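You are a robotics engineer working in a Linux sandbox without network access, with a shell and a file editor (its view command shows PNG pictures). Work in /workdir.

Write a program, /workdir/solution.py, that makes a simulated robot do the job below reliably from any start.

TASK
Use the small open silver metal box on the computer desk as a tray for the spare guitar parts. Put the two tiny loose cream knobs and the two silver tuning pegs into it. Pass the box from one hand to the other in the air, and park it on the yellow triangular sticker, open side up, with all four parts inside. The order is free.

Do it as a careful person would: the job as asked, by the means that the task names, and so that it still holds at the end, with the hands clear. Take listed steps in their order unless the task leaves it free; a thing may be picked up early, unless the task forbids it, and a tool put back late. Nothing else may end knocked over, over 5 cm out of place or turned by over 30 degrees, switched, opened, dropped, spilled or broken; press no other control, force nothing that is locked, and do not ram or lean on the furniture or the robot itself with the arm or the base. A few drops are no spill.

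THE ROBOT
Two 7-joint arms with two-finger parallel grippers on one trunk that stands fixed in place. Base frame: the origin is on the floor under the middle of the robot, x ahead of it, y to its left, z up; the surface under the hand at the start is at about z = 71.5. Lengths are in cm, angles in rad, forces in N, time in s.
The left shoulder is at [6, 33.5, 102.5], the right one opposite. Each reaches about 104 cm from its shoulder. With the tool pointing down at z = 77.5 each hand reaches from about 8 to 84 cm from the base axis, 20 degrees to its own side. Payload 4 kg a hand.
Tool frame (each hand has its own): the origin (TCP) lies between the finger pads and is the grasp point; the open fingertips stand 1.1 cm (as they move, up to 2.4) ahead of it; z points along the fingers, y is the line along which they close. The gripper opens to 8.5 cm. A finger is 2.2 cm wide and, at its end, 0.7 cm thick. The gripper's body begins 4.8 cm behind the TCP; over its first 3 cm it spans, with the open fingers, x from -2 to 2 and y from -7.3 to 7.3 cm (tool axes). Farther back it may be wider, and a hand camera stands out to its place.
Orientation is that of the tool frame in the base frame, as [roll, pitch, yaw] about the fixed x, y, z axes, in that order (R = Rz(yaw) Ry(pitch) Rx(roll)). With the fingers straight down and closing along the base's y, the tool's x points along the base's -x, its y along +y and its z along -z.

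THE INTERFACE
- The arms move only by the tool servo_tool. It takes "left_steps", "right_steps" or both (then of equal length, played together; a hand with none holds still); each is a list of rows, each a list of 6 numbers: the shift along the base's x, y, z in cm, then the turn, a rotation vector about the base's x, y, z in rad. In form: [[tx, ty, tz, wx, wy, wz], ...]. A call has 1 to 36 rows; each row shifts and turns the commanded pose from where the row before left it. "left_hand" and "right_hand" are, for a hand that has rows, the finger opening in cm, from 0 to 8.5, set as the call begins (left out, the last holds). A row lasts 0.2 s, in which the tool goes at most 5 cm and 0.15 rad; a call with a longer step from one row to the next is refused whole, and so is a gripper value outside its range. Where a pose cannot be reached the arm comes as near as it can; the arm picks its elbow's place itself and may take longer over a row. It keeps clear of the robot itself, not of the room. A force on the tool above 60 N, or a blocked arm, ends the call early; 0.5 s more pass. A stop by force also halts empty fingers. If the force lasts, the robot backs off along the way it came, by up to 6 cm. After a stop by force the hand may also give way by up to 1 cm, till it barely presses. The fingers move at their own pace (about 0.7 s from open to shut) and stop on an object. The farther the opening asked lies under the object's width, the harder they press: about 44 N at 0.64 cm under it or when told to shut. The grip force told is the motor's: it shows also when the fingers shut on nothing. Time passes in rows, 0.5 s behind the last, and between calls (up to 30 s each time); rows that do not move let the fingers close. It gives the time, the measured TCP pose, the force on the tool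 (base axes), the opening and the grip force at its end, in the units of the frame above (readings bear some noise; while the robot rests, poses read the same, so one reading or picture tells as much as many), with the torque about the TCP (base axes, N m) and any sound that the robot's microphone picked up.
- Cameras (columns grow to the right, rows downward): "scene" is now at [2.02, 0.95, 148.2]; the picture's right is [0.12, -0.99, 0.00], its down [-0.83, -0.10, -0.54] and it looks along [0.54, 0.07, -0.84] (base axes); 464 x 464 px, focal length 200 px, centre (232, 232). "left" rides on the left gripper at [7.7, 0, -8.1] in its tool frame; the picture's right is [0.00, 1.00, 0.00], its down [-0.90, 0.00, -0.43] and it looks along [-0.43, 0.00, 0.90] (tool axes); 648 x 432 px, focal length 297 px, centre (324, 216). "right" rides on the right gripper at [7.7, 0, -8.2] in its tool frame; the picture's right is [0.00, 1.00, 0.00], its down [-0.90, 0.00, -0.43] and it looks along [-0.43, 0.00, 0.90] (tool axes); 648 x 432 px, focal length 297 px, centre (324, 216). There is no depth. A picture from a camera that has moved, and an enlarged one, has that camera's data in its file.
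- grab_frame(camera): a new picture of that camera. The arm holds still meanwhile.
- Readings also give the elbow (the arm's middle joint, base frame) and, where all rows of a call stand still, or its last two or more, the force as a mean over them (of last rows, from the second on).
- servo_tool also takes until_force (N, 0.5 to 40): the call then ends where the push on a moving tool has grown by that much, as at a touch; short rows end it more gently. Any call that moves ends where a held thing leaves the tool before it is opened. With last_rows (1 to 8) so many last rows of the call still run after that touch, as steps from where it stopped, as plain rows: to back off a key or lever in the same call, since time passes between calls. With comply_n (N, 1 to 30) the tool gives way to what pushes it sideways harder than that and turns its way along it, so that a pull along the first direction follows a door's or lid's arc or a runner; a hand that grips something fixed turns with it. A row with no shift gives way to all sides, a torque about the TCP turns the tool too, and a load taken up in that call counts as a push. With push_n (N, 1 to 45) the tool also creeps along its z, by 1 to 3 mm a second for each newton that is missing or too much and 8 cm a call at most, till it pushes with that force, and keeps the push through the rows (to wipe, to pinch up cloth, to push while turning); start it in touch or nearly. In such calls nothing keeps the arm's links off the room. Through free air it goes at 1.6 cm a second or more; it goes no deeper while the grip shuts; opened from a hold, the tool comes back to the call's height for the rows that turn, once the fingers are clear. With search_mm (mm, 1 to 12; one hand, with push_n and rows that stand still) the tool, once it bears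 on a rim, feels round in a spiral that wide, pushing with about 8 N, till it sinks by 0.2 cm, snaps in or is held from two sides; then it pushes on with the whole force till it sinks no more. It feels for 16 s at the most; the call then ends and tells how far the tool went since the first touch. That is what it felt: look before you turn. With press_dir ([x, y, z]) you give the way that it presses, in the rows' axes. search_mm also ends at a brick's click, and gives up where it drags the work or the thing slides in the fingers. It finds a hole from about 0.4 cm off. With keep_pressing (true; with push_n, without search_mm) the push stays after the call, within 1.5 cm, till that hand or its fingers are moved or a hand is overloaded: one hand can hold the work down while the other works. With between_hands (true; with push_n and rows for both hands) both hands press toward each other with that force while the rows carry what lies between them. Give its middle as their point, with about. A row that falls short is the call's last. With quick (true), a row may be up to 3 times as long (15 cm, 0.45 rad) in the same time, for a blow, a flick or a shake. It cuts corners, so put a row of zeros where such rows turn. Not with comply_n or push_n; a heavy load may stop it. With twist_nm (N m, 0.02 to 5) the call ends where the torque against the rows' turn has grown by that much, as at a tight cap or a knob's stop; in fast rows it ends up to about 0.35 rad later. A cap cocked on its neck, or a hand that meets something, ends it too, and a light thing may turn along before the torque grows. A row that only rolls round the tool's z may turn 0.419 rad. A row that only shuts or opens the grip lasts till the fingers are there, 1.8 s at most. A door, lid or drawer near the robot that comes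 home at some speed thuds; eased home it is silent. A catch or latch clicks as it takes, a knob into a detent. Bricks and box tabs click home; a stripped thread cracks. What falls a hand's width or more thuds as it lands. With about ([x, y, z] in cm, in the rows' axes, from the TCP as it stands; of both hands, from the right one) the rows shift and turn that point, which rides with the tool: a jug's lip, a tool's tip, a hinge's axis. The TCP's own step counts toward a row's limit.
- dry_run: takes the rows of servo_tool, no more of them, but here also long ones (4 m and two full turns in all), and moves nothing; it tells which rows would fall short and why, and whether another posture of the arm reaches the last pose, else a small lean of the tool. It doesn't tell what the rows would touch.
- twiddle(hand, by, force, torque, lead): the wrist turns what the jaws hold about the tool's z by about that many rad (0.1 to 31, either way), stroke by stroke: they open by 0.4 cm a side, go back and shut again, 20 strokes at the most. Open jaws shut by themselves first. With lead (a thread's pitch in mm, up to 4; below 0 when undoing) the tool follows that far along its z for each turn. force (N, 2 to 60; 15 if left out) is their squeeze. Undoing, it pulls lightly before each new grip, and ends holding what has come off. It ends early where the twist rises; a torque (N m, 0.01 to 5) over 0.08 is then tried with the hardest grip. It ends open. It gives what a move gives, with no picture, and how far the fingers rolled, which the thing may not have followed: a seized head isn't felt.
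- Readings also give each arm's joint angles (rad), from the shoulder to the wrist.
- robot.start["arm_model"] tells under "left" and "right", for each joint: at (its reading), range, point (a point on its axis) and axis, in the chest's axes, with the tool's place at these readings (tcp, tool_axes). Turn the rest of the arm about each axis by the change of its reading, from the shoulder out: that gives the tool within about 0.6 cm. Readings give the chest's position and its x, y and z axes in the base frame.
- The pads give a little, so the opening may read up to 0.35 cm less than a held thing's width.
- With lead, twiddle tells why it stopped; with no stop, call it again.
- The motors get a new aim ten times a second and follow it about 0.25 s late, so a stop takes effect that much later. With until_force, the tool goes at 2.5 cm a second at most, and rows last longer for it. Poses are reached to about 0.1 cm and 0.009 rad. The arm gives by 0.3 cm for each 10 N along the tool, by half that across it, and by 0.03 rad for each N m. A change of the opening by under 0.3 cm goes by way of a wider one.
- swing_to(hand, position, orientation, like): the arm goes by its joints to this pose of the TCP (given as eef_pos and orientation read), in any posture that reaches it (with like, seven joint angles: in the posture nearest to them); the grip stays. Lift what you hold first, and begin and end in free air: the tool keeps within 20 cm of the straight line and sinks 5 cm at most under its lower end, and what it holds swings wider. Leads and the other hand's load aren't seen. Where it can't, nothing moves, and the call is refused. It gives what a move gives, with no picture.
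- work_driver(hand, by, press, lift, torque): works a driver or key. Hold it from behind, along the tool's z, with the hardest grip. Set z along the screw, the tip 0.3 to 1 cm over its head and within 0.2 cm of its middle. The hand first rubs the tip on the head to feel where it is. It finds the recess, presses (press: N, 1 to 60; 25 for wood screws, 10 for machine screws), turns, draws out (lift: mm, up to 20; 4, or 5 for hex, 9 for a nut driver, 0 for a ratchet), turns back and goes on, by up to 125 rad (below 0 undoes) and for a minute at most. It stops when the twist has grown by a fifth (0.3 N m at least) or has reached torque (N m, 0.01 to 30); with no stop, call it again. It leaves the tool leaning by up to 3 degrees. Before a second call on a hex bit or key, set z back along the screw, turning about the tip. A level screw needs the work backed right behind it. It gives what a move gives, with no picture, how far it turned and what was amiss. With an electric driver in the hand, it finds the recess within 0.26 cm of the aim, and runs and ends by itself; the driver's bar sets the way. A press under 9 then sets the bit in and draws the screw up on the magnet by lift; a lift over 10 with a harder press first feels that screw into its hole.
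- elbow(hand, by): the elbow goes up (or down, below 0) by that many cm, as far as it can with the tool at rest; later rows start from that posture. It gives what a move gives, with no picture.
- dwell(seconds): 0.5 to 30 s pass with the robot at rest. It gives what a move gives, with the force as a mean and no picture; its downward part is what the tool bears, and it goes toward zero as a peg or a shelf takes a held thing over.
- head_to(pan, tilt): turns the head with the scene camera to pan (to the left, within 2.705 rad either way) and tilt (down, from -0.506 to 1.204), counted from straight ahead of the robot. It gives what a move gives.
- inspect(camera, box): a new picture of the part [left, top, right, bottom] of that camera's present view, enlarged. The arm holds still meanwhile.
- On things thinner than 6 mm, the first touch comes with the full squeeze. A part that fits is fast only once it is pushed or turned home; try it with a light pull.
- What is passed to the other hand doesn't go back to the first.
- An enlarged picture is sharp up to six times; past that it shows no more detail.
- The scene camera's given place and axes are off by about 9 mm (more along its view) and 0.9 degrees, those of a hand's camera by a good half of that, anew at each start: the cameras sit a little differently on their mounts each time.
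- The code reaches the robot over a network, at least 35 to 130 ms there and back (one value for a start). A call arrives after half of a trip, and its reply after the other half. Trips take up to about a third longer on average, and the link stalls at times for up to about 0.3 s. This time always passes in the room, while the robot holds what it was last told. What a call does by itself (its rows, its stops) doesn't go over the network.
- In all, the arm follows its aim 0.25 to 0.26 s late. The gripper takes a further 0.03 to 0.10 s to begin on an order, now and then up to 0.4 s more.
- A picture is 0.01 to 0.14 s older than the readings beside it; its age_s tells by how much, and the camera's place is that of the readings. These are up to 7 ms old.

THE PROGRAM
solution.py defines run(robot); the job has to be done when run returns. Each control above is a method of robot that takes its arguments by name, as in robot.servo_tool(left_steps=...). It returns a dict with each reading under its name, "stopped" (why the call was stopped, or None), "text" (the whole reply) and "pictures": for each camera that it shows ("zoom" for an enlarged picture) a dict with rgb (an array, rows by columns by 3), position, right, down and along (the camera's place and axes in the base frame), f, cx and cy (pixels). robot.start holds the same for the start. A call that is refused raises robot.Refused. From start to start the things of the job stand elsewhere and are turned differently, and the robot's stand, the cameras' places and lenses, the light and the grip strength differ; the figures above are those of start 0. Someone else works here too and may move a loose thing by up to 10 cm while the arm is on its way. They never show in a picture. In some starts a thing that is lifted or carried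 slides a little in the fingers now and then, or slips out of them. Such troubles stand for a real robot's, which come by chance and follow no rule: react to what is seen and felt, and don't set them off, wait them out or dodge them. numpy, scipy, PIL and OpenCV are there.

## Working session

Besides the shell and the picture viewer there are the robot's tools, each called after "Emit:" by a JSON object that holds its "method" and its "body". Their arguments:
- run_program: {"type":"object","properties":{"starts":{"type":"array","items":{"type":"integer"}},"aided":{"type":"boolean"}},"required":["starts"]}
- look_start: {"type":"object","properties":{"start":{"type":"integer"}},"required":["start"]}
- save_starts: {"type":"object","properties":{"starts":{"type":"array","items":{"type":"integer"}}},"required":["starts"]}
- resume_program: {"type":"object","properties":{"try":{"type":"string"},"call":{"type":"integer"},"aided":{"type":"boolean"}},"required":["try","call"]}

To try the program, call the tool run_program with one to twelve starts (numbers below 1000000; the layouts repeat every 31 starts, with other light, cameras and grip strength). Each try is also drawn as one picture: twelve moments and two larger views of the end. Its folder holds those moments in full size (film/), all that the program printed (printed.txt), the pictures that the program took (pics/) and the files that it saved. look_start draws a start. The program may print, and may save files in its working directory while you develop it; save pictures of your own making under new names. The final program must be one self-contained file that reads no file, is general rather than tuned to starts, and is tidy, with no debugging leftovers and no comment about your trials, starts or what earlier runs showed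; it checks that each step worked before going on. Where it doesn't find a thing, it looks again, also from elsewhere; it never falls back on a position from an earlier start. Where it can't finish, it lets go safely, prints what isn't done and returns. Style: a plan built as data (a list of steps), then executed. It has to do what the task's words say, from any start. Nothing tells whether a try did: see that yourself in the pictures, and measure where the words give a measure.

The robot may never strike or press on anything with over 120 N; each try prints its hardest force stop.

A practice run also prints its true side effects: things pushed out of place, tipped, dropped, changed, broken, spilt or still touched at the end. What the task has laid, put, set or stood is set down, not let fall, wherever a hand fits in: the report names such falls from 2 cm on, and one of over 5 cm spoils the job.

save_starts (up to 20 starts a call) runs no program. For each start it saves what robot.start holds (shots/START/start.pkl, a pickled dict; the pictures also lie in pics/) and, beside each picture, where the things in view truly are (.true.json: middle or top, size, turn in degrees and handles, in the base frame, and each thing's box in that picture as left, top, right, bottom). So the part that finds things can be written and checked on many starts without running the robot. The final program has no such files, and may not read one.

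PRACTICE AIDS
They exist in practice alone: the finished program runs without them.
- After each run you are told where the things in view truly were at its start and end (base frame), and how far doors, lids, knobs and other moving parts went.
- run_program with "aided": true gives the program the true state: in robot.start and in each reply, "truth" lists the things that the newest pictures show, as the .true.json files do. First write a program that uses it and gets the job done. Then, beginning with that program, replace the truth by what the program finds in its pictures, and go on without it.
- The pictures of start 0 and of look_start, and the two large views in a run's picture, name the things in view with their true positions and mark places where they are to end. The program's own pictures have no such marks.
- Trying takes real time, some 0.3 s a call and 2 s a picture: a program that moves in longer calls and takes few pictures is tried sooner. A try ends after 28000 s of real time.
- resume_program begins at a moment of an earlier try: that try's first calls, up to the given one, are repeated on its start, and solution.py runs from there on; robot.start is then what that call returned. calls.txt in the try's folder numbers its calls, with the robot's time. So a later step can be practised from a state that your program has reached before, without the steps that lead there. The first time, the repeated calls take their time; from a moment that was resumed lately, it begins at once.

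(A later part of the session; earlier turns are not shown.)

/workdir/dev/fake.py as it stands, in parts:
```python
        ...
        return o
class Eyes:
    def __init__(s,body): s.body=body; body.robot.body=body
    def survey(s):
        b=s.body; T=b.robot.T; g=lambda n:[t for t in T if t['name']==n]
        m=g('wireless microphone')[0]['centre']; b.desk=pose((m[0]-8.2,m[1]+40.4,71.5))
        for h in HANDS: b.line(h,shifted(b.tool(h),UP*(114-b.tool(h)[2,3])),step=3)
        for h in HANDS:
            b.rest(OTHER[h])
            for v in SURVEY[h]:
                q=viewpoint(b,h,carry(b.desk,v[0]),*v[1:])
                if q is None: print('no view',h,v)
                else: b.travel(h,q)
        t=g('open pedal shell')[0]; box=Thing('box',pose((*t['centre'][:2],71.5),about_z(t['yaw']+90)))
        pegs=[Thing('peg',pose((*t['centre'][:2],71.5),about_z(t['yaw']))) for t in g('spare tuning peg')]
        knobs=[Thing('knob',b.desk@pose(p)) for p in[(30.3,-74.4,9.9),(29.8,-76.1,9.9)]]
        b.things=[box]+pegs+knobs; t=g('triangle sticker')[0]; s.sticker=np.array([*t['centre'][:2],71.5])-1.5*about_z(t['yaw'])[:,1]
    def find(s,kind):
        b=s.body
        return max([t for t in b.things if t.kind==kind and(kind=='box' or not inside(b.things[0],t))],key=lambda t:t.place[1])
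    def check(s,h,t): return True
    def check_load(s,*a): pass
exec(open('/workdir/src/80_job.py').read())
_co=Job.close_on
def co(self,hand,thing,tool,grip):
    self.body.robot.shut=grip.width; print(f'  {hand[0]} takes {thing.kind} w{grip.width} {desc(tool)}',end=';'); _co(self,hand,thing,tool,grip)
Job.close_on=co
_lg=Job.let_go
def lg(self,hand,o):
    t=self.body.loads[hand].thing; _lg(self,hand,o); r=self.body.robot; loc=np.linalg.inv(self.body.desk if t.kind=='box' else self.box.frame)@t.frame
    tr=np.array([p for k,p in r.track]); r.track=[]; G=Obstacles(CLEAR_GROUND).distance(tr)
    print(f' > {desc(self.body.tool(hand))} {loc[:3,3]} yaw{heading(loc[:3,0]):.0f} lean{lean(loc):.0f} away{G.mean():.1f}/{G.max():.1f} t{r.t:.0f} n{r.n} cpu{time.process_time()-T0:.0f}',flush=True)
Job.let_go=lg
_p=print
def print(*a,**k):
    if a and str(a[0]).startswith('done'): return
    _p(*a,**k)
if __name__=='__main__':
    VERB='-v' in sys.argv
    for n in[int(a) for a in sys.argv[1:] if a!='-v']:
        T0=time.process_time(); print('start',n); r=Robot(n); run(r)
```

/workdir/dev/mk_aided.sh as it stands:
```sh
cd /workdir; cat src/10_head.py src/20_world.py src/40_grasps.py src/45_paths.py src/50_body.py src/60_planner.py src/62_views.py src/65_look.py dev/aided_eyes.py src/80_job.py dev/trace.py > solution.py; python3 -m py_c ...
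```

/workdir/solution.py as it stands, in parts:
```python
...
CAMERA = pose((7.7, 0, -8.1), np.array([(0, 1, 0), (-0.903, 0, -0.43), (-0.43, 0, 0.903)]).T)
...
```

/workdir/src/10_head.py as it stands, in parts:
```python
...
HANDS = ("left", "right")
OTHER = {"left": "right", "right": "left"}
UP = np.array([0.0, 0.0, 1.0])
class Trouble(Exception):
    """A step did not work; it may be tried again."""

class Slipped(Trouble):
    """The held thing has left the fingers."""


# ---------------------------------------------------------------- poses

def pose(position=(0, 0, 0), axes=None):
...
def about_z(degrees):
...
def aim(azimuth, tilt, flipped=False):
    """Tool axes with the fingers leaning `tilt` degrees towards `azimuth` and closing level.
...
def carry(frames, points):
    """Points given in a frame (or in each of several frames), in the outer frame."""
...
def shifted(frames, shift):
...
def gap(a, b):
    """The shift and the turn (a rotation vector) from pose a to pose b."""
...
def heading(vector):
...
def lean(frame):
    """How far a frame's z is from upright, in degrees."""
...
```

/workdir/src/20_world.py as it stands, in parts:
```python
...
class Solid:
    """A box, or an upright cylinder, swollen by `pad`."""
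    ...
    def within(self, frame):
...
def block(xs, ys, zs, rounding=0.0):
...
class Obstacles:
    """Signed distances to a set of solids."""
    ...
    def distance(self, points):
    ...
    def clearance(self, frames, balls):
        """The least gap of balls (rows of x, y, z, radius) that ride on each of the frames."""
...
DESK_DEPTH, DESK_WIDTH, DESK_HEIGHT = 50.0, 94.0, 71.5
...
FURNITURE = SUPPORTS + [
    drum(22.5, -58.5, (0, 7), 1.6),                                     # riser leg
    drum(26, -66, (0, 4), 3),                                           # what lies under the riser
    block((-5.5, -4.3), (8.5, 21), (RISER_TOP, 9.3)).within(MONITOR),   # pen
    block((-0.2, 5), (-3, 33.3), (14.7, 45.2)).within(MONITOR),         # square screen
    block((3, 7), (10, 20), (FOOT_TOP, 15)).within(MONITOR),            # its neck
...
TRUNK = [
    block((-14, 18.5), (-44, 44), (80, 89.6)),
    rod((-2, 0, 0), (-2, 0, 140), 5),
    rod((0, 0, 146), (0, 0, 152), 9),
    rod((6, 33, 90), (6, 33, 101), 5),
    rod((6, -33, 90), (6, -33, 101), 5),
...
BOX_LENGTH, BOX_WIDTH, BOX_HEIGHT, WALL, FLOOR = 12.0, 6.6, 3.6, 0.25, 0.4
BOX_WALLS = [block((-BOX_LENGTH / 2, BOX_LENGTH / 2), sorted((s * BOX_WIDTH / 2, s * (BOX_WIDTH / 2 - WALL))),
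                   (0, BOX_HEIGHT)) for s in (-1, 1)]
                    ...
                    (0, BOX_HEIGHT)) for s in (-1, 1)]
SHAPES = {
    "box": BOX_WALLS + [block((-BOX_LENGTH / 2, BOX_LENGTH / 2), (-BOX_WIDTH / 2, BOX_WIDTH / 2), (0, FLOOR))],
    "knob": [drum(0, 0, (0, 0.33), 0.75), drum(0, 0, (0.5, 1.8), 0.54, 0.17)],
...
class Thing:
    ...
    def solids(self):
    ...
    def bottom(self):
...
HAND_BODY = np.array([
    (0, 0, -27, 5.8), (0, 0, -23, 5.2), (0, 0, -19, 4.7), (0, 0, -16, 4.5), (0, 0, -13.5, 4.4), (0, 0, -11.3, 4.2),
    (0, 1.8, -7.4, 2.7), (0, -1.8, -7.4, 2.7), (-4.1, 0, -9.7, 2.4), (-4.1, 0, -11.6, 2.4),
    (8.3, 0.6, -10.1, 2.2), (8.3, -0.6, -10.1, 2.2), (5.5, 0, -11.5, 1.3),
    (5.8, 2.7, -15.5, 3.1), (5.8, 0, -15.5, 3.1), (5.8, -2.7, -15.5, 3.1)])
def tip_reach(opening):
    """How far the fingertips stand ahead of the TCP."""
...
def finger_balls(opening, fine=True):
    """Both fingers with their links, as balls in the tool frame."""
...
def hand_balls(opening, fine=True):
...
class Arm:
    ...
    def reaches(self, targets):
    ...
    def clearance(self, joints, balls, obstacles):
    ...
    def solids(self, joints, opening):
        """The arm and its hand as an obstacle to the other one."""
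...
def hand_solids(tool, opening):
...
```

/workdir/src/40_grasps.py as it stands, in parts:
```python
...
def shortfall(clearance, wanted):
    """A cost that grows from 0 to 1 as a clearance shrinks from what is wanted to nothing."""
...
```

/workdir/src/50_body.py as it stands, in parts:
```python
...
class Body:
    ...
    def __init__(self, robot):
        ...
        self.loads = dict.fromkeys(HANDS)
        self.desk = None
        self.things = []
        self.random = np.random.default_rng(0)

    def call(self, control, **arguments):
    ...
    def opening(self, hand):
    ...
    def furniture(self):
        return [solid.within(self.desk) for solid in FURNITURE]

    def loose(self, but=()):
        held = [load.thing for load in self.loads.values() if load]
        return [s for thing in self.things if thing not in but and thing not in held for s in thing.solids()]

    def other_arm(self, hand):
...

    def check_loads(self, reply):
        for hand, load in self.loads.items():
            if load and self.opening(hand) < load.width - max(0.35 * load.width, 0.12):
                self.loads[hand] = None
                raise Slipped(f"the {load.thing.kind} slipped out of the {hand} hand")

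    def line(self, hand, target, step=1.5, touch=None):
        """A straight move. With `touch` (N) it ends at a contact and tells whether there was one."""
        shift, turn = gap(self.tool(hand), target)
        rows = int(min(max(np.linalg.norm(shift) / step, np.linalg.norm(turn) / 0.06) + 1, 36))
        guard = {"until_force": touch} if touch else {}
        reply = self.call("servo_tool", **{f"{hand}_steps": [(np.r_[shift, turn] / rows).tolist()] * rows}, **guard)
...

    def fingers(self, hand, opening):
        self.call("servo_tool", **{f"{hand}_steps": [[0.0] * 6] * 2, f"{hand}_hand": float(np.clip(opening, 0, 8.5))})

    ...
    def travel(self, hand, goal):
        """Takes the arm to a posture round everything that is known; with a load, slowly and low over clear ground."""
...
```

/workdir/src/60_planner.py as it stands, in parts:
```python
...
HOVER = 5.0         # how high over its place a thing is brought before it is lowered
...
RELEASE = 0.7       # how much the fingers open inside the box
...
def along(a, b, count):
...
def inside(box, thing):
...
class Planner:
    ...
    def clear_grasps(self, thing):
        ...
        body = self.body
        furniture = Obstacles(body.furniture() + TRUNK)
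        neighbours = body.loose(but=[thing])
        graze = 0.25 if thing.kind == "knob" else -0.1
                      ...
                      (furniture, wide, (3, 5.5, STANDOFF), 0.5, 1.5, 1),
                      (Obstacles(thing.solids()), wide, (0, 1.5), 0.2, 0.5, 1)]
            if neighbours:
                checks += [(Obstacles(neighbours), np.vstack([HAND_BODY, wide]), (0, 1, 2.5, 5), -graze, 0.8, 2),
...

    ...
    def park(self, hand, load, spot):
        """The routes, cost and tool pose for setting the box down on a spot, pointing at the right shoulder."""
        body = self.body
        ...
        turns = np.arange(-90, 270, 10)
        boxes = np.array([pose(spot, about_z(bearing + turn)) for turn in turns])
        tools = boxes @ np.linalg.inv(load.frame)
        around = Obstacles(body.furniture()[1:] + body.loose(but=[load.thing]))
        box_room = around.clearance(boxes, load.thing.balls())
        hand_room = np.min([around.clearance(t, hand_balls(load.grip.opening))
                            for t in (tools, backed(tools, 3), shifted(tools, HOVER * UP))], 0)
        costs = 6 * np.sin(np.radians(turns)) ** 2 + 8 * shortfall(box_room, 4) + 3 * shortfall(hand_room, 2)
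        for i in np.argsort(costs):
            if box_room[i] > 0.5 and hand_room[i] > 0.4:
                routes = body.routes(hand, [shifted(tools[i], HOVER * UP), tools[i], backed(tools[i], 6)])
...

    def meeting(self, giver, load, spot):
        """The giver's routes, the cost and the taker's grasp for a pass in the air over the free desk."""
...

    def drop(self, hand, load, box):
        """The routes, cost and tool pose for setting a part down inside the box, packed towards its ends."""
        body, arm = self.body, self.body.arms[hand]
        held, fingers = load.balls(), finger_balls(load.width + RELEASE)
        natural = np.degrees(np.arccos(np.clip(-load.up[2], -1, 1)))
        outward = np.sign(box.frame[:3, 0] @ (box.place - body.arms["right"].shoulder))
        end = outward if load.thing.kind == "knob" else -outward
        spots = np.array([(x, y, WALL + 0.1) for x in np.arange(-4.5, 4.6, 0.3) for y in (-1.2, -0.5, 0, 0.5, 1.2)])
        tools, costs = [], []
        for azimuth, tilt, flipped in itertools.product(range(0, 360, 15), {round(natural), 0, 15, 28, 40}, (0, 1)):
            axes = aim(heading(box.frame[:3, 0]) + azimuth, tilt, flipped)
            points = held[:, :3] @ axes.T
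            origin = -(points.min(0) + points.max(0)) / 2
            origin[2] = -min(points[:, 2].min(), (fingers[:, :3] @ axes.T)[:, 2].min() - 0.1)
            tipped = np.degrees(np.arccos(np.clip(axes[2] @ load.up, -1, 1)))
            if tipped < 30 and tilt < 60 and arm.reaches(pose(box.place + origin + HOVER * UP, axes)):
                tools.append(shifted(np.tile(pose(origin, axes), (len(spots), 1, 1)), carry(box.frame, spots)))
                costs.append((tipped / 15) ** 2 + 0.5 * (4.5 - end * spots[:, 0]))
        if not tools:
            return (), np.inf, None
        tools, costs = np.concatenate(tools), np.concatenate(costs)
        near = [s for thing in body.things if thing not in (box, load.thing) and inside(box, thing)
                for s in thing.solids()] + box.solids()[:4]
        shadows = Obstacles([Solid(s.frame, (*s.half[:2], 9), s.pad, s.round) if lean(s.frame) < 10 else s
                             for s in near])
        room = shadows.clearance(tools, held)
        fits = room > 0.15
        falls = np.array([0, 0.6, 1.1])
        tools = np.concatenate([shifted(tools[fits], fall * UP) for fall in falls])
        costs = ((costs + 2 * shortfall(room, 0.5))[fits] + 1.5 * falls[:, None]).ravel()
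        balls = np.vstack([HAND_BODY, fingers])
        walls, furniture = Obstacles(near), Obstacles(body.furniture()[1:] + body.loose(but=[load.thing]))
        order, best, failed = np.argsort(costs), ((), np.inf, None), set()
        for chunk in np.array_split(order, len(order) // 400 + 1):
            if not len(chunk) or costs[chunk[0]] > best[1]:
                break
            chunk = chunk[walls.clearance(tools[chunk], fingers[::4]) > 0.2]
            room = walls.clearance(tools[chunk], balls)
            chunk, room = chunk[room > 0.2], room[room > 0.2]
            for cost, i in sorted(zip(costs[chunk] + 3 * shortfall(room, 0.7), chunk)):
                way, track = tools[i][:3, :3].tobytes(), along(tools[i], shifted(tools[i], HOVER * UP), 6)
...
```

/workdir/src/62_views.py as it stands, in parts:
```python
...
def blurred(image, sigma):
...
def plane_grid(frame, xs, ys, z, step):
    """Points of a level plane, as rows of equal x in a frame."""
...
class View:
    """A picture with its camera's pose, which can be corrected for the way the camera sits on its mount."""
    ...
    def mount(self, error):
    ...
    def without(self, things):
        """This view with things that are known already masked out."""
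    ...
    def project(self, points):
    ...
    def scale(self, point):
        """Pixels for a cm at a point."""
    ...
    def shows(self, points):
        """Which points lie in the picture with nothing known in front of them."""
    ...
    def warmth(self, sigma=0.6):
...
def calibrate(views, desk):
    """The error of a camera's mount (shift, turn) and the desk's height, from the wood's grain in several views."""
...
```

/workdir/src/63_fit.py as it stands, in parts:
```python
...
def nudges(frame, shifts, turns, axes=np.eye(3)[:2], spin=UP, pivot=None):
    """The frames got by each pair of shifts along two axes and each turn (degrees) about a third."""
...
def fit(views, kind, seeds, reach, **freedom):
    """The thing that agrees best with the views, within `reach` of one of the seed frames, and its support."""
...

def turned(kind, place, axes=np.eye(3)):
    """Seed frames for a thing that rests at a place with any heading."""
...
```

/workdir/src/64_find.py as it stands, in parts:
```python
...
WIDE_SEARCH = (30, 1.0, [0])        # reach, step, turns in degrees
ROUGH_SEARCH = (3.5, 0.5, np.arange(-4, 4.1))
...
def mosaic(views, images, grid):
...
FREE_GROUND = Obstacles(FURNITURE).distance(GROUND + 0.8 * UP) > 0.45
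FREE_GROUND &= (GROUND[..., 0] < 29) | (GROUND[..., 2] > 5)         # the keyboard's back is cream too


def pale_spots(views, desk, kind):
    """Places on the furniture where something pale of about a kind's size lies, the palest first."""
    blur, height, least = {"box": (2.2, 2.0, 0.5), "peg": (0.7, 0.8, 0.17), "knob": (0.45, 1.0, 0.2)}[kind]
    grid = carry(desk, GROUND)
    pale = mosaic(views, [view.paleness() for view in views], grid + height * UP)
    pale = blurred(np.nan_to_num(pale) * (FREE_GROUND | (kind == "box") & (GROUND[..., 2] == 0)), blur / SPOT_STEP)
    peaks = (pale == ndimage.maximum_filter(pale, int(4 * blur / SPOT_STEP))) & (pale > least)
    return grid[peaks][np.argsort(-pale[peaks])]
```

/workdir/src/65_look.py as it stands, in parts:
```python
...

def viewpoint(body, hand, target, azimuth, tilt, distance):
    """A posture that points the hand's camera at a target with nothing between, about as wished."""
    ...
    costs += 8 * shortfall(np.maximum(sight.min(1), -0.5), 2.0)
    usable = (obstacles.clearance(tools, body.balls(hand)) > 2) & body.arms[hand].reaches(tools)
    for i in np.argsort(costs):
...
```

View /tmp/m1.png

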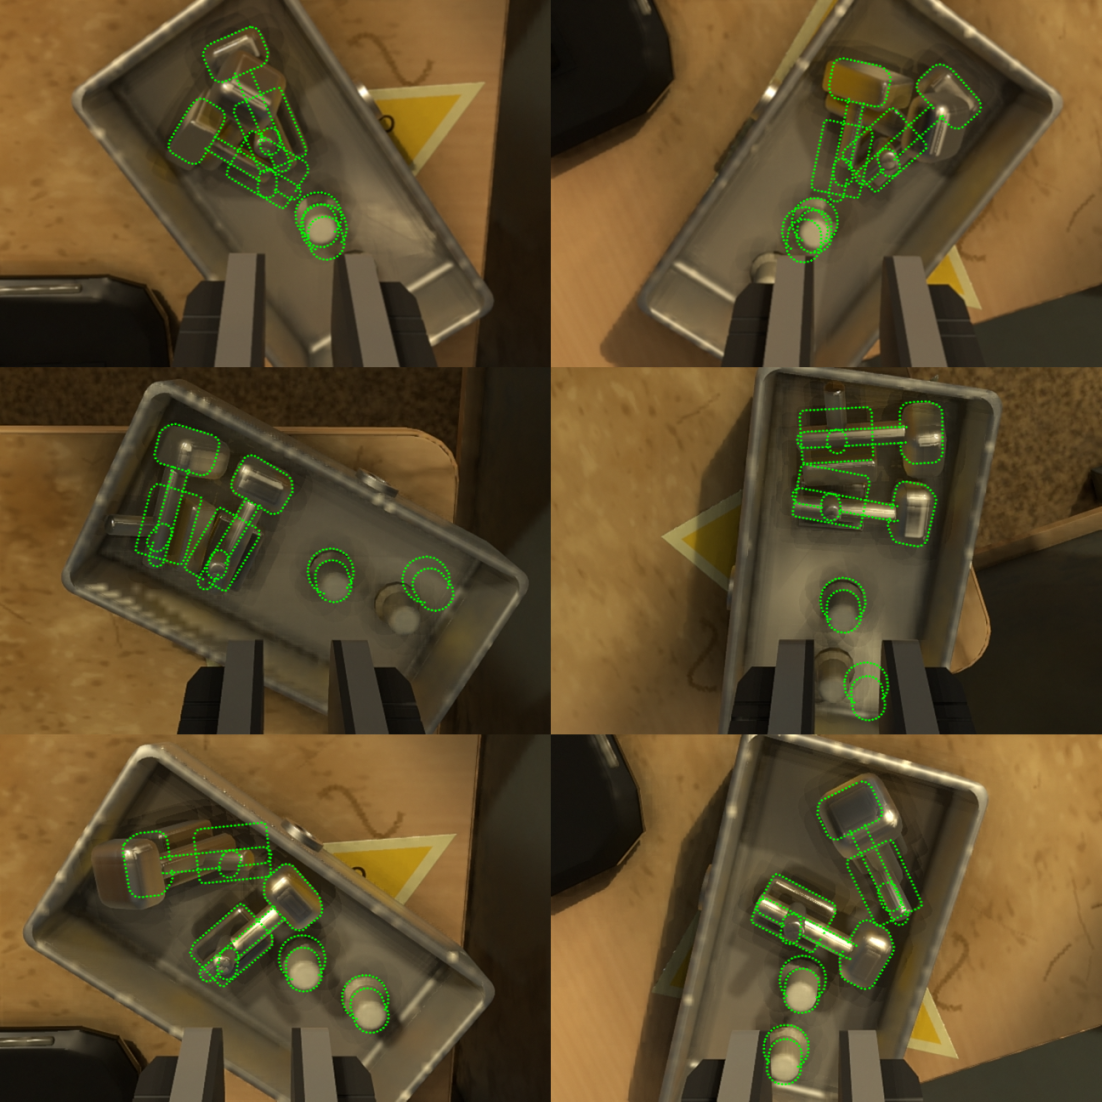

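```bash
cd /workdir; python3 - <<'EOF'
def sub(f,a,b):
    s=open(f).read(); assert s.count(a)==1,(f,a,s.count(a)); open(f,'w').write(s.replace(a,b))
f='src/64_find.py'
sub(f,'''FREE_GROUND &= (GROUND[..., 0] < 29) | (GROUND[..., 2] > 5)         # the keyboard's back is cream too
''','''# The keyboard's back and the stack beside the desk are pale themselves.
FREE_GROUND &= (GROUND[..., 2] > 5) | (GROUND[..., 1] > -87) & ((GROUND[..., 0] < 29) | (GROUND[..., 2] == 0))
''')
sub(f,'''    pale = blurred(np.nan_to_num(pale) * (FREE_GROUND | (kind == "box") & (GROUND[..., 2] == 0)), blur / SPOT_STEP)
    peaks = (pale == ndimage.maximum_filter(pale, int(4 * blur / SPOT_STEP))) & (pale > least)
''','''    pale = np.nan_to_num(pale)
    pale = blurred(pale * FREE_GROUND, blur / SPOT_STEP) - 0.7 * blurred(pale, 3 * blur / SPOT_STEP)
    peaks = (pale == ndimage.maximum_filter(pale, int(4 * blur / SPOT_STEP))) & (pale > least)
''')
sub(f,'''{"box": (2.2, 2.0, 0.5), "peg": (0.7, 0.8, 0.17), "knob": (0.45, 1.0, 0.2)}''','''{"box": (2.2, 2.0, 0.3), "peg": (0.7, 0.8, 0.12), "knob": (0.45, 0.8, 0.15)}''')

f='src/63_fit.py'
s=open(f).read(); i=s.index('def turned(')
open(f,'w').write(s[:i]+'''# How a thing can come to rest, as turns about its x and y in degrees. The first is upright.
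RESTS = {"box": [(0, 0)], "knob": [(0, 0), (180, 0), (99, 0)],
         "peg": [(0, 0), (90, 0), (-90, 0), (113, 0), (-113, 0), (180, 24)]}


def resting(kind, place, rests):
    """Seed frames for a thing that rests at a place with any heading."""
    seeds = []
    for rest in rests:
        axes = Rotation.from_euler("xy", rest, degrees=True).as_matrix()
        lying = pose(-(axes @ UP) * (1, 1, 0) - Thing(kind, pose(axes=axes)).bottom() * UP, axes)
        headings = [0] if kind == "knob" and abs(axes[2, 2]) > 0.9 else range(0, 180 if kind == "box" else 360, 15)
        seeds += [pose(place, about_z(angle)) @ lying for angle in headings]
    return seeds


''')

f='src/50_body.py'
sub(f,'''        self.desk = None
        self.things = []
''','''        self.desk = None
        self.doubt = 0.0        # how far the furniture may be from where it is believed to be
        self.things = []
''')
sub(f,'''        return [solid.within(self.desk) for solid in FURNITURE]
''','''        return [Solid(self.desk @ s.frame, s.half, s.pad + self.doubt, s.round) for s in FURNITURE]

    def held(self):
        """The things in the hands, at their present places."""
        for hand, load in self.loads.items():
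            if load:
                load.thing.frame = self.tool(hand) @ load.frame
        return [load.thing for load in self.loads.values() if load]
''')
sub(f,'''        held = [load.thing for load in self.loads.values() if load]
        return [s for thing in self.things if thing not in but and thing not in held for s in thing.solids()]
''','''        return [s for thing in self.things if thing not in [*but, *self.held()] for s in thing.solids()]

    def lose(self, thing):
        self.things.remove(thing)
        self.lost[thing.kind] = thing.place
''')
sub(f,'''        self.things = []
''','''        self.things = []
        self.lost = {}          # by kind, where a missing thing was last
''')
sub(f,'''    def check_loads(self, reply):
        for hand, load in self.loads.items():
            if load and self.opening(hand) < load.width - max(0.35 * load.width, 0.12):
                self.loads[hand] = None
                raise Slipped(f"the {load.thing.kind} slipped out of the {hand} hand")
''','''    def check_loads(self, reply):
        if "left the tool" in (reply["stopped"] or ""):
            self.call("dwell", seconds=1)
        for hand, load in self.loads.items():
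            if load and self.opening(hand) < load.width - max(0.35 * load.width, 0.12):
                self.held()
                self.loads[hand] = None
                if load.thing not in self.held():
                    self.lose(load.thing)
                raise Trouble(f"the {load.thing.kind} slipped out of the {hand} hand")
''')
sub(f,'''    def fingers(self, hand, opening):
        self.call(''','''    def feel(self, hand, target, step, touch):
        """A straight move that ends at a lasting contact; tells how far short of the target it ended."""
        short = np.inf
        for _ in range(3):
            touched = self.line(hand, target, step, touch)
            before, short = short, np.linalg.norm(gap(self.tool(hand), target)[0])
            if not touched or short < 0.45 or before - short < 0.35:
                break
        return short

    def fingers(self, hand, opening):
        self.call(''')
sub('src/10_head.py','''

class Slipped(Trouble):
    """The held thing has left the fingers."""
''','')

f='src/60_planner.py'
sub(f,'''                      (Obstacles(thing.solids()), wide, (0, 1.5), 0.2, 0.5, 1)]
''','''                      (itself, wide, (0, 1.5), 0.15, 0.4, 1), (itself, finger_balls(grip.width + 0.5), (0,), 0.1, 0.2, 1)]
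''')
sub(f,'''        furniture = Obstacles(body.furniture() + TRUNK)
        neighbours''','''        furniture, itself = Obstacles(body.furniture() + TRUNK), Obstacles(thing.solids())
        neighbours''')
sub(f,'''        """The routes, cost and tool pose for setting the box down on a spot, pointing at the right shoulder."""''',
'''        """The routes, cost and tool pose for setting a load down on a spot, pointing at the right shoulder."""''')
sub(f,'''        boxes = np.array([pose(spot, about_z(bearing + turn)) for turn in turns])
        tools = boxes @ np.linalg.inv(load.frame)
        around = Obstacles(body.furniture()[1:] + body.loose(but=[load.thing]))
        box_room = around.clearance(boxes, load.thing.balls())
''','''        axes = Rotation.align_vectors([UP], [load.up])[0].as_matrix() @ load.frame[:3, :3]
        rest = pose(-Thing(load.thing.kind, pose(axes=axes)).bottom() * UP, about_z(-heading(axes[:, 0])) @ axes)
        frames = np.array([pose(spot, about_z(bearing + turn)) @ rest for turn in turns])
        tools = frames @ np.linalg.inv(load.frame)
        around = Obstacles(body.furniture()[1:] + body.loose(but=[load.thing]))
        load_room = around.clearance(frames, load.thing.balls())
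''')
sub(f,'8 * shortfall(box_room, 4)','8 * shortfall(load_room, 4)')
sub(f,'if box_room[i] > 0.5','if load_room[i] > 0.5')
sub(f,'''    def meeting(self''','''    def aside(self, hand, load, spot):
        """The same for a free place on the desk's front strip, away from a spot."""
        body = self.body
        places = carry(body.desk, [(x, y, 0) for x in (7, 10) for y in range(-66, -8, 3)])
        room = Obstacles(body.furniture()[1:] + body.loose(but=[load.thing])).distance(places + 3 * UP)
        room = np.minimum(room, np.linalg.norm(places - spot, axis=1) - 6)
        costs = 200 * shortfall(room, 9) + np.linalg.norm(places - load.thing.place, axis=1)
        options = (self.park(hand, load, place) for place in places[np.argsort(costs)[:8]])
        return next((option for option in options if len(option[0])), ((), np.inf, None))

    def meeting(self''')
s=open(f).read(); i=s.index('    def drop(')
open(f,'w').write(s[:i]+'''    def drop(self, hand, load, box):
        """The routes, cost and tool pose for setting a part down in the box: on its floor, else on what it holds."""
        contents = [thing for thing in self.body.things if thing not in (box, load.thing) and inside(box, thing)]
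        best = self.drop_between(hand, load, box, contents)
        if contents and not len(best[0]):
            routes, cost, tool = self.drop_between(hand, load, box, [])
            return routes, cost + 8, tool
        return best

    def drop_between(self, hand, load, box, contents):
        """Knobs are packed towards the far end of the box and pegs towards the near one."""
        body, arm = self.body, self.body.arms[hand]
        held, fingers = load.balls(), finger_balls(load.width + RELEASE)
        natural = np.degrees(np.arccos(np.clip(-load.up[2], -1, 1)))
        outward = np.sign(box.frame[:3, 0] @ (box.place - body.arms["right"].shoulder))
        end = outward if load.thing.kind == "knob" else -outward
        spots = np.array([(x, y, FLOOR + 0.1) for x in np.arange(-4.5, 4.6, 0.3) for y in (-1.2, -0.5, 0, 0.5, 1.2)])
        tools, costs = [], []
        for azimuth, tilt, flipped in itertools.product(range(0, 360, 15), {round(natural), 0, 15, 28, 40}, (0, 1)):
            axes = aim(azimuth, tilt, flipped)
            points = held[:, :3] @ axes.T
            low, high = (points - held[:, 3:]).min(0), (points + held[:, 3:]).max(0)
            origin = -(low + high) / 2
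            origin[2] = -min(low[2], (fingers[:, :3] @ axes.T)[:, 2].min() - 0.1)
            tipped = np.degrees(np.arccos(np.clip(axes[2] @ load.up, -1, 1)))
            if tipped < 30 and tilt < 60 and arm.reaches(box.frame @ pose(origin + HOVER * UP, axes)):
                tools.append(box.frame @ shifted(np.tile(pose(origin, axes), (len(spots), 1, 1)), spots))
                costs.append((tipped / 15) ** 2 + 0.5 * (4 - end * spots[:, 0] + (high[0] - low[0]) / 2))
        if not tools:
            return (), np.inf, None
        tools, costs = np.concatenate(tools), np.concatenate(costs)
        near = [s for thing in contents for s in thing.solids()] + [s.within(box.frame) for s in box_walls(2.5)]
        shadows = Obstacles([Solid(s.frame, (*s.half[:2], 9), s.pad, s.round) if lean(s.frame) < 10 else s
                             for s in near])
        room = shadows.clearance(tools, held)
        fits = room > 0.2
        falls = np.array([0, 0.6, 1.1])
        tools = np.concatenate([shifted(tools[fits], fall * UP) for fall in falls])
        costs = ((costs + 3 * shortfall(room, 0.7))[fits] + 1.5 * falls[:, None]).ravel()
        balls, pads = np.vstack([HAND_BODY, fingers]), fingers[fingers[:, 3] == 0]
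        ignored = [thing for thing in body.things if inside(box, thing) and thing not in [box, *contents]]
        walls, around = Obstacles(near), Obstacles(body.furniture()[1:] + body.loose(but=[load.thing, *ignored]))
        order, best, failed = np.argsort(costs), ((), np.inf, None), set()
        for chunk in np.array_split(order, len(order) // 400 + 1):
            if not len(chunk) or costs[chunk[0]] > best[1]:
                break
            chunk = chunk[walls.clearance(tools[chunk], pads[::4]) > 0.2]
            room = np.minimum(walls.clearance(tools[chunk], pads), around.clearance(tools[chunk], balls))
            chunk, room = chunk[room > 0.2], room[room > 0.2]
            for cost, i in sorted(zip(costs[chunk] + 3 * shortfall(room, 0.7), chunk)):
                way, track = tools[i][:3, :3].tobytes(), along(tools[i], shifted(tools[i], HOVER * UP), 6)
                if cost < best[1] and way not in failed and around.clearance(track, balls).min() > 0.2:
                    routes = body.routes(hand, [track[-1], tools[i]])
                    if len(routes) and routes.cost.min() < 4:
                        best = routes, cost, tools[i]
                    else:
                        failed.add(way)
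        return best


''')
f='src/20_world.py'
s=open(f).read(); i=s.index('BOX_WALLS = ['); j=s.index('SHAPES = {')
open(f,'w').write(s[:i]+'''

def box_walls(thickness):
    x, y, heights = BOX_LENGTH / 2 - WALL, BOX_WIDTH / 2 - WALL, (0, BOX_HEIGHT)
    return ([block((-x - WALL, x + WALL), sorted((s * y, s * (y + thickness))), heights) for s in (-1, 1)]
            + [block(sorted((s * x, s * (x + thickness))), (-y - WALL, y + WALL), heights) for s in (-1, 1)])


'''+s[j:].replace('"box": BOX_WALLS +','"box": box_walls(WALL) +'))
f='src/65_look.py'
s=open(f).read(); j=s.index('def viewpoint')
open(f,'w').write('''# ---------------------------------------------------------------- looking

# Looks: the hand, the target (desk frame), the azimuth and tilt of the fingers, and the camera's distance.
STRIP_LOOKS = [
    ("left", (9, -14, 0), 0, -15, 30), ("left", (8, -18, 0), 45, 5, 26),
    ("left", (8, -32, 0), -10, 25, 28), ("left", (8, -25, 0), -50, 5, 26),
    ("right", (8, -62, 0), 0, 0, 34), ("right", (8, -55, 0), 45, 10, 28),
    ("right", (8, -44, 0), 0, 25, 28), ("right", (8, -50, 0), -40, 5, 26),
]
RISER_LOOKS = [("right", (28, -68, 9), 0, 10, 24), ("right", (29, -73, 10), -30, 15, 22)]
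WIDE_LOOKS = [
    ("right", (24, -45, 3), 0, 5, 32), ("right", (10, -75, 0), 0, 20, 28), ("right", (18, -68, 0), -10, 40, 26),
    ("left", (24, -24, 3), 0, 0, 32), ("left", (22, -6, 0), 0, 0, 28), ("left", (9, -38, 0), -30, 30, 24),
]
OVERVIEWS = [(114, 0.0, 1.0), (120, 0.3, 0.85), (126, -0.3, 0.85)]      # height of the hands, pan and tilt of the head
COUNTS = {"box": 1, "knob": 2, "peg": 2}
FOUND = {"box": 0.65, "knob": 0.68, "peg": 0.34}        # the support needed for a thing to count as found
KEPT = {"box": 0.45, "knob": 0.42, "peg": 0.27}         # and for one to count as still there


'''+s[j:].replace("body.balls(hand)) > 2)","balls) > 2)").replace('''    usable = (''','''    balls = body.balls(hand) if body.loads[hand] else hand_balls(8.5, fine=False)
    usable = (''').rstrip()+'''


class Eyes:
    """Takes pictures, and keeps what the body knows of the desk and the things true to them."""

    def __init__(self, body):
        self.body = body
        self.mounts = dict.fromkeys(HANDS, np.zeros(6))
        self.woods = dict.fromkeys(HANDS, 0.9)
        self.sticker = None
        self.mistakes = []      # places where a thing was believed to be and was not

    # Pictures.

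    def screens(self):
        body = self.body
        hands = [s for hand in HANDS for s in hand_solids(body.tool(hand), body.opening(hand))]
        return None if body.desk is None else Obstacles([s.within(body.desk) for s in FURNITURE[1:]] + hands)

    def snap(self, hand, target=None, radius=None):
        """A picture of a hand's camera; an enlarged one where a target is given."""
        body = self.body
        if target is None:
            picture = body.call("grab_frame", camera=hand)["pictures"][hand]
        else:
            whole = View.of(body.robot.start["pictures"][hand], hand, None)
            whole.told = body.tool(hand) @ CAMERA
            size = np.array(whole.mount(self.mounts[hand]).rgb.shape[1::-1])
            half = size / size[1] * np.clip(radius * whole.scale(target), size[1] / 10, size[1] / 2)
            middle = np.clip(whole.project(target), half, size - half)
            box = np.r_[middle - half, middle + half].round().astype(int).tolist()
            picture = body.call("inspect", camera=hand, box=box)["pictures"]["zoom"]
        view = View.of(picture, hand, self.screens()).mount(self.mounts[hand])
        view.wood = self.woods[hand]
        return view

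    def look(self, hand, target, azimuth, tilt, distance):
        """Goes to look at a place in the desk frame. Gives a list of the one view, or of none if it can't be had."""
        body = self.body
        if body.loads[hand]:
            hand = OTHER[hand]
        if not body.loads[OTHER[hand]]:
            body.rest(OTHER[hand])
        posture = viewpoint(body, hand, carry(body.desk, target), azimuth, tilt, distance)
        if posture is None:
            return []
        body.travel(hand, posture)
        if body.opening(hand) < 8:
            body.fingers(hand, 8.5)
        return [self.snap(hand).without(body.held())]

    def looks_at(self, place, distance):
        """Two looks at a place from different sides, by the hand that is nearer."""
        target = carry(np.linalg.inv(self.body.desk), place)
        target = ground([np.clip(target, (4, -80, 0), (32, -4, 0))])[0]
        hand = "left" if target[1] > -32 else "right"
        return [(hand, target, 30, 0, distance), (hand, target, -30, 10, distance)]

    def others(self, thing):
        return [other for other in self.body.things if other is not thing]

    # The desk.

    def find_desk(self):
        body = self.body
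        views = [View.of(picture, camera, None) for camera, picture in body.robot.start["pictures"].items()]
        for height, pan, tilt in OVERVIEWS:
            for hand in HANDS:
                body.line(hand, shifted(body.tool(hand), max(height - body.tool(hand)[2, 3], 0) * UP), step=3)
            body.call("head_to", pan=pan, tilt=tilt)
            views += [View.of(body.call("grab_frame", camera="scene")["pictures"]["scene"], "scene", None)]
            views += [self.snap(hand) for hand in HANDS]
            desk, _ = locate_desk(views, pose((45, 45, DESK_HEIGHT)), *WIDE_SEARCH)
            desk, clearness = locate_desk([view for view in views if view.hand in HANDS], desk, *ROUGH_SEARCH)
            if clearness > 0.35:
                body.desk, body.doubt = desk, 1.5
                for view in views[-2:]:
                    view.screens = self.screens()
                return views[-2:]
        raise Trouble("the desk was not found")

    def survey(self):
        """Finds the desk, sets both hand cameras on its grain, and finds the sticker and the things."""
        body = self.body
        views = self.find_desk() if body.desk is None else []
        for look in STRIP_LOOKS:
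            views += self.look(*look)
        heights = []
        for hand in HANDS:
            own = [view for view in views if view.hand == hand]
            self.mounts[hand], height = calibrate(own, body.desk)
            heights.append(height)
            grid = plane_grid(body.desk, (1, 16), (-70, -1), 0, 1.0)
            self.woods[hand] = float(np.nanmedian(mosaic(own, [view.warmth() for view in own], grid)))
            for view in own:
                view.wood = self.woods[hand]
        desk = shifted(body.desk, (np.mean(heights) - body.desk[2, 3]) * UP)
        for search in (ROUGH_SEARCH, FINE_SEARCH):
            desk, clearness = locate_desk(views, desk, *search)
        if clearness < 0.35:
            raise Trouble("the desk's edges are not where they seemed to be")
        body.desk, body.doubt, body.things = desk, 0.0, []
        self.pick_out("box", views, upright=True)
        riser = [view for look in RISER_LOOKS for view in self.look(*look)]
        for kind, seen in (("knob", riser), ("knob", riser), ("peg", views), ("peg", views)):
            self.pick_out(kind, seen, upright=True)
        looks = iter(WIDE_LOOKS)
        while (sticker := locate_sticker([view.without(body.things) for view in views], desk)) is None:
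            look = next(looks, None)
            if look is None:
                raise Trouble("the sticker was not found")
            views += self.look(*look)
        self.sticker = sticker

    # The things.

    def pick_out(self, kind, views, upright=False, zoom=None):
        """Adds the likeliest new thing of a kind that the views show, and gives it. The hand `zoom` looks closer."""
        body, found = self.body, []
        views = [view.without(body.things) for view in views]
        for spot in pale_spots(views, body.desk, kind)[:5] if views else ():
            closer = []
            if zoom and kind != "box" and views[-1].shows(np.array([spot + UP]))[0]:
                closer = [self.snap(zoom, spot + UP, 4).without(body.things)]
            seeds = resting(kind, spot, RESTS[kind][:1 if upright else None])
            thing, score = fit(views + closer, kind, seeds, 2.0 if kind == "box" else 1.0)
            thing.views = views + closer
            doubts = sum(np.linalg.norm(thing.place - place) < 1 for place in self.mistakes)
            found.append((score * 0.85 ** doubts, thing))
            if found[-1][0] > 1.45 * FOUND[kind]:
                break
        score, thing = max(found, key=lambda entry: entry[0], default=(0, None))
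        if score < FOUND[kind]:
            return None
        body.things.append(thing)
        return thing

    def pick_out_inside(self, kind, views, box):
        """The same for a part that has fallen into the box."""
        views = [view.without(self.others(box)) for view in views]
        found = [fit(views, kind, resting(kind, carry(box.frame, (x, y, FLOOR)), RESTS[kind]), 1.3)
                 for x in (-3.8, -1.3, 1.3, 3.8) for y in (-1.1, 1.1)] if views else []
        thing, score = max((entry for entry in found if inside(box, entry[0])), key=lambda entry: entry[1],
                           default=(None, 0))
        if score < 0.3:
            return None
        self.body.things.append(thing)
        return thing

    def search(self, kind):
        """Looks for a missing thing: where it was last, in the box, then all over the desk."""
        body = self.body
        last, box = body.lost.get(kind), next((thing for thing in body.things if thing.kind == "box"), None)
        near = [] if last is None else [self.looks_at(last, 30)]
        pairs = STRIP_LOOKS[4:] + RISER_LOOKS + WIDE_LOOKS + STRIP_LOOKS[:4]
        pairs = [pairs[i:i + 2] for i in range(0, len(pairs), 2)]
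        if last is not None:
            pairs.sort(key=lambda pair: np.linalg.norm(carry(body.desk, pair[0][1]) - last))
        for number, pair in enumerate(near + pairs):
            views = [view for look in pair for view in self.look(*look)]
            thing = self.pick_out(kind, views, zoom=views[-1].hand if views else None)
            if not thing and box and near and not number and np.linalg.norm((last - box.place)[:2]) < 10:
                thing = self.pick_out_inside(kind, self.views_into(box), box)
            if thing:
                return thing
        raise Trouble(f"the {kind} was not found")

    def views_into(self, box):
        views = []
        for look in self.looks_at(box.place, 22):
            views += [self.snap(view.hand, box.place + UP, 7) for view in self.look(*look)]
        return views

    def find(self, kind):
        """The box, or the next part of a kind to be taken, which may be one that turns out to lie in the box."""
        body = self.body
        boxes = [thing for thing in body.things if thing.kind == "box"]
        known = [thing for thing in body.things if thing.kind == kind]
        loose = [thing for thing in known if kind == "box" or not any(inside(box, thing) for box in boxes)]
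        if len(known) < COUNTS[kind] and not loose:
            return self.search(kind)
        thing = max(loose, key=lambda thing: thing.place[1])
        if not thing.views and kind != "box":
            for view in self.look(*self.looks_at(thing.place, 22)[1]):
                if not self.check(view.hand, thing):
                    return self.search(kind)
        return thing

    def check(self, hand, thing):
        """Looks whether a thing is still there and corrects its place; if it is not, it counts as lost."""
        body, kind = self.body, thing.kind
        view = self.snap(hand) if kind == "box" else self.snap(hand, carry(thing.frame, UP), 4)
        contents = [other for other in self.others(thing) if kind == "box" and inside(thing, other)]
        view = view.without([other for other in self.others(thing) if other in body.held() or other not in contents])
        seen, score = fit([view], kind, [thing.frame @ pose(axes=about_z(turn)) for turn in (0, -8, 8)]
                          if kind != "knob" else [thing.frame], 1.2)
        if score < KEPT[kind]:
            self.mistakes.append(thing.place)
            body.lose(thing)
            return False
        unmoved = np.linalg.norm(seen.place - thing.place) < 0.7
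        thing.views = thing.views[-4:] * int(unmoved) + [view]
        thing.frame = fit(thing.views, kind, [seen.frame], 0.3)[0].frame
        return True

    def check_load(self, viewer, holder):
        """Corrects a held thing's place between the pads, which may have shifted or turned."""
        body = self.body
        load, tool = body.loads[holder], body.tool(holder)
        kind, pivot = load.thing.kind, carry(tool, (0, 0, tip_reach(load.width) - 1))
        freedom = {"axes": tool[:3, ::2][:, :2].T, "spin": tool[:3, 1], "pivot": pivot}
        view = self.snap(viewer) if kind == "box" else self.snap(viewer, pivot, 4)
        seeds = nudges(tool @ load.frame, [0], range(-21, 22, 7), **freedom)
        seen, score = fit([view], kind, list(seeds), 2.5 if kind == "box" else 0.5, **freedom)
        if kind == "box" and score > KEPT[kind]:
            load.frame = np.linalg.inv(tool) @ seen.frame
            load.up = load.frame[:3, 2]
        return score > KEPT[kind]

    def check_stowed(self, hand, thing, box):
        """Looks how a part that was let go has come to rest in the box, and tells whether it was seen there."""
        view = self.snap(hand, carry(thing.frame, UP), 4).without([t for t in self.others(thing) if t is not box])
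        seen, score = fit([view], thing.kind, [thing.frame], 0.8)
        if score < 0.3:
            place = carry(np.linalg.inv(box.frame), thing.place) * (1, 1, 0) + FLOOR * UP
            seen, score = fit([view], thing.kind, resting(thing.kind, carry(box.frame, place), RESTS[thing.kind]), 1.0)
        if score > 0.3 and inside(box, seen):
            thing.frame = seen.frame
            return True
        return False


''')
EOF
cd dev; cat > t18.py <<'EOF'
exec(open('ds.py').read())
for s in range(31):
    st=pickle.load(open(f'/workdir/shots/{s}/start.pkl','rb'))
    m=[t for t in json.load(open(f'/workdir/shots/{s}/pics/000_scene.true.json'))['things'] if t['name']=='wireless microphone'][0]['centre']
    D=pose((m[0]-8.2,m[1]+40.4,71.5)); V=[View.of(p,c,None) for c,p in st['pictures'].items()]; H=[v for v in V if v.hand!='scene']
    d0,s0=locate_desk(V,pose((45,45,71.5)),*WIDE_SEARCH); d,sc=locate_desk(H,d0,*ROUGH_SEARCH)
    e=[carry(d,p)-carry(D,p) for p in[(8,-8,0),(8,-80,0)]]
    riv=max(locate_desk(H,shifted(D,(x,y,0)),*ROUGH_SEARCH)[1] for x,y in[(0,9),(0,-9),(0,20),(17,0),(-17,0)])
    print(s,(d0-D)[:2,3],f'{s0:.2f}',e[0][:2],e[1][:2],f'score {sc:.2f} rival {riv:.2f}')
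EOF
export OMP_NUM_THREADS=1; python3 t18.py
```

```text
0 [0. 0.] 0.56 [0.  0.5] [0.  0.5] score 0.67 rival 0.40
1 [0. 0.] 0.57 [-0.5 -0.5] [-0.5 -0.5] score 0.60 rival 0.38
2 [-1.  0.] 0.58 [ 0.15 -0.01] [-1.11  0.01] score 0.54 rival 0.30
3 [1. 1.] 0.57 [0.5 0. ] [0.5 0. ] score 0.67 rival 0.44
4 [-1.  2.] 0.50 [0. 1.] [0. 1.] score 0.44 rival 0.29
5 [-1.  0.] 0.47 [0. 0.] [0. 0.] score 0.56 rival 0.36
6 [ 0. -1.] 0.59 [0. 0.] [0. 0.] score 0.72 rival 0.40
7 [0. 0.] 0.43 [0. 0.] [0. 0.] score 0.62 rival 0.41
8 [0. 0.] 0.58 [0.  0.5] [0.  0.5] score 0.64 rival 0.37
9 [0. 0.] 0.50 [ 0.  -0.5] [ 0.  -0.5] score 0.44 rival 0.23
10 [-0. -1.] 0.41 [0.5 0. ] [0.5 0. ] score 0.58 rival 0.30
11 [0. 0.] 0.54 [0. 0.] [0. 0.] score 0.48 rival 0.33
12 [ 0. -1.] 0.41 [0.65 0.99] [-0.61  1.01] score 0.55 rival 0.33
13 [-1.  1.] 0.57 [0.  0.5] [0.  0.5] score 0.64 rival 0.38
14 [0. 0.] 0.48 [ 0.65 -0.51] [-0.61 -0.49] score 0.51 rival 0.31
15 [0. 0.] 0.48 [ 0.65 -0.51] [-0.61 -0.49] score 0.67 rival 0.34
16 [-1. -1.] 0.58 [-0.5 -0.5] [-0.5 -0.5] score 0.50 rival 0.38
17 [0. 0.] 0.54 [0. 0.] [0. 0.] score 0.72 rival 0.36
18 [0. 1.] 0.58 [0.5 0.5] [0.5 0.5] score 0.66 rival 0.40
19 [-1.  0.] 0.58 [0. 0.] [0. 0.] score 0.72 rival 0.39
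20 [-1.  0.] 0.46 [-0.65  0.49] [0.61 0.51] score 0.54 rival 0.34
21 [0. 0.] 0.61 [-0.5  0.5] [-0.5  0.5] score 0.64 rival 0.40
22 [ 0. -1.] 0.54 [ 0.65 -0.01] [-0.61  0.01] score 0.68 rival 0.39
23 [-1. -1.] 0.50 [ 0.  -0.5] [ 0.  -0.5] score 0.62 rival 0.33
24 [ 0. -2.] 0.49 [0.5 0. ] [0.5 0. ] score 0.68 rival 0.43
25 [ 0. -1.] 0.43 [0.5 0. ] [0.5 0. ] score 0.62 rival 0.41
26 [0. 0.] 0.58 [-0.5  0.5] [-0.5  0.5] score 0.59 rival 0.33
27 [0. 0.] 0.60 [0.5 0.5] [0.5 0.5] score 0.68 rival 0.38
28 [0. 0.] 0.49 [ 1.15 -0.01] [-0.11  0.01] score 0.69 rival 0.31
29 [0. 1.] 0.65 [1.15 0.99] [-0.11  1.01] score 0.65 rival 0.32
30 [0. 0.] 0.64 [-0.65 -0.51] [ 0.61 -0.49] score 0.69 rival 0.38
```

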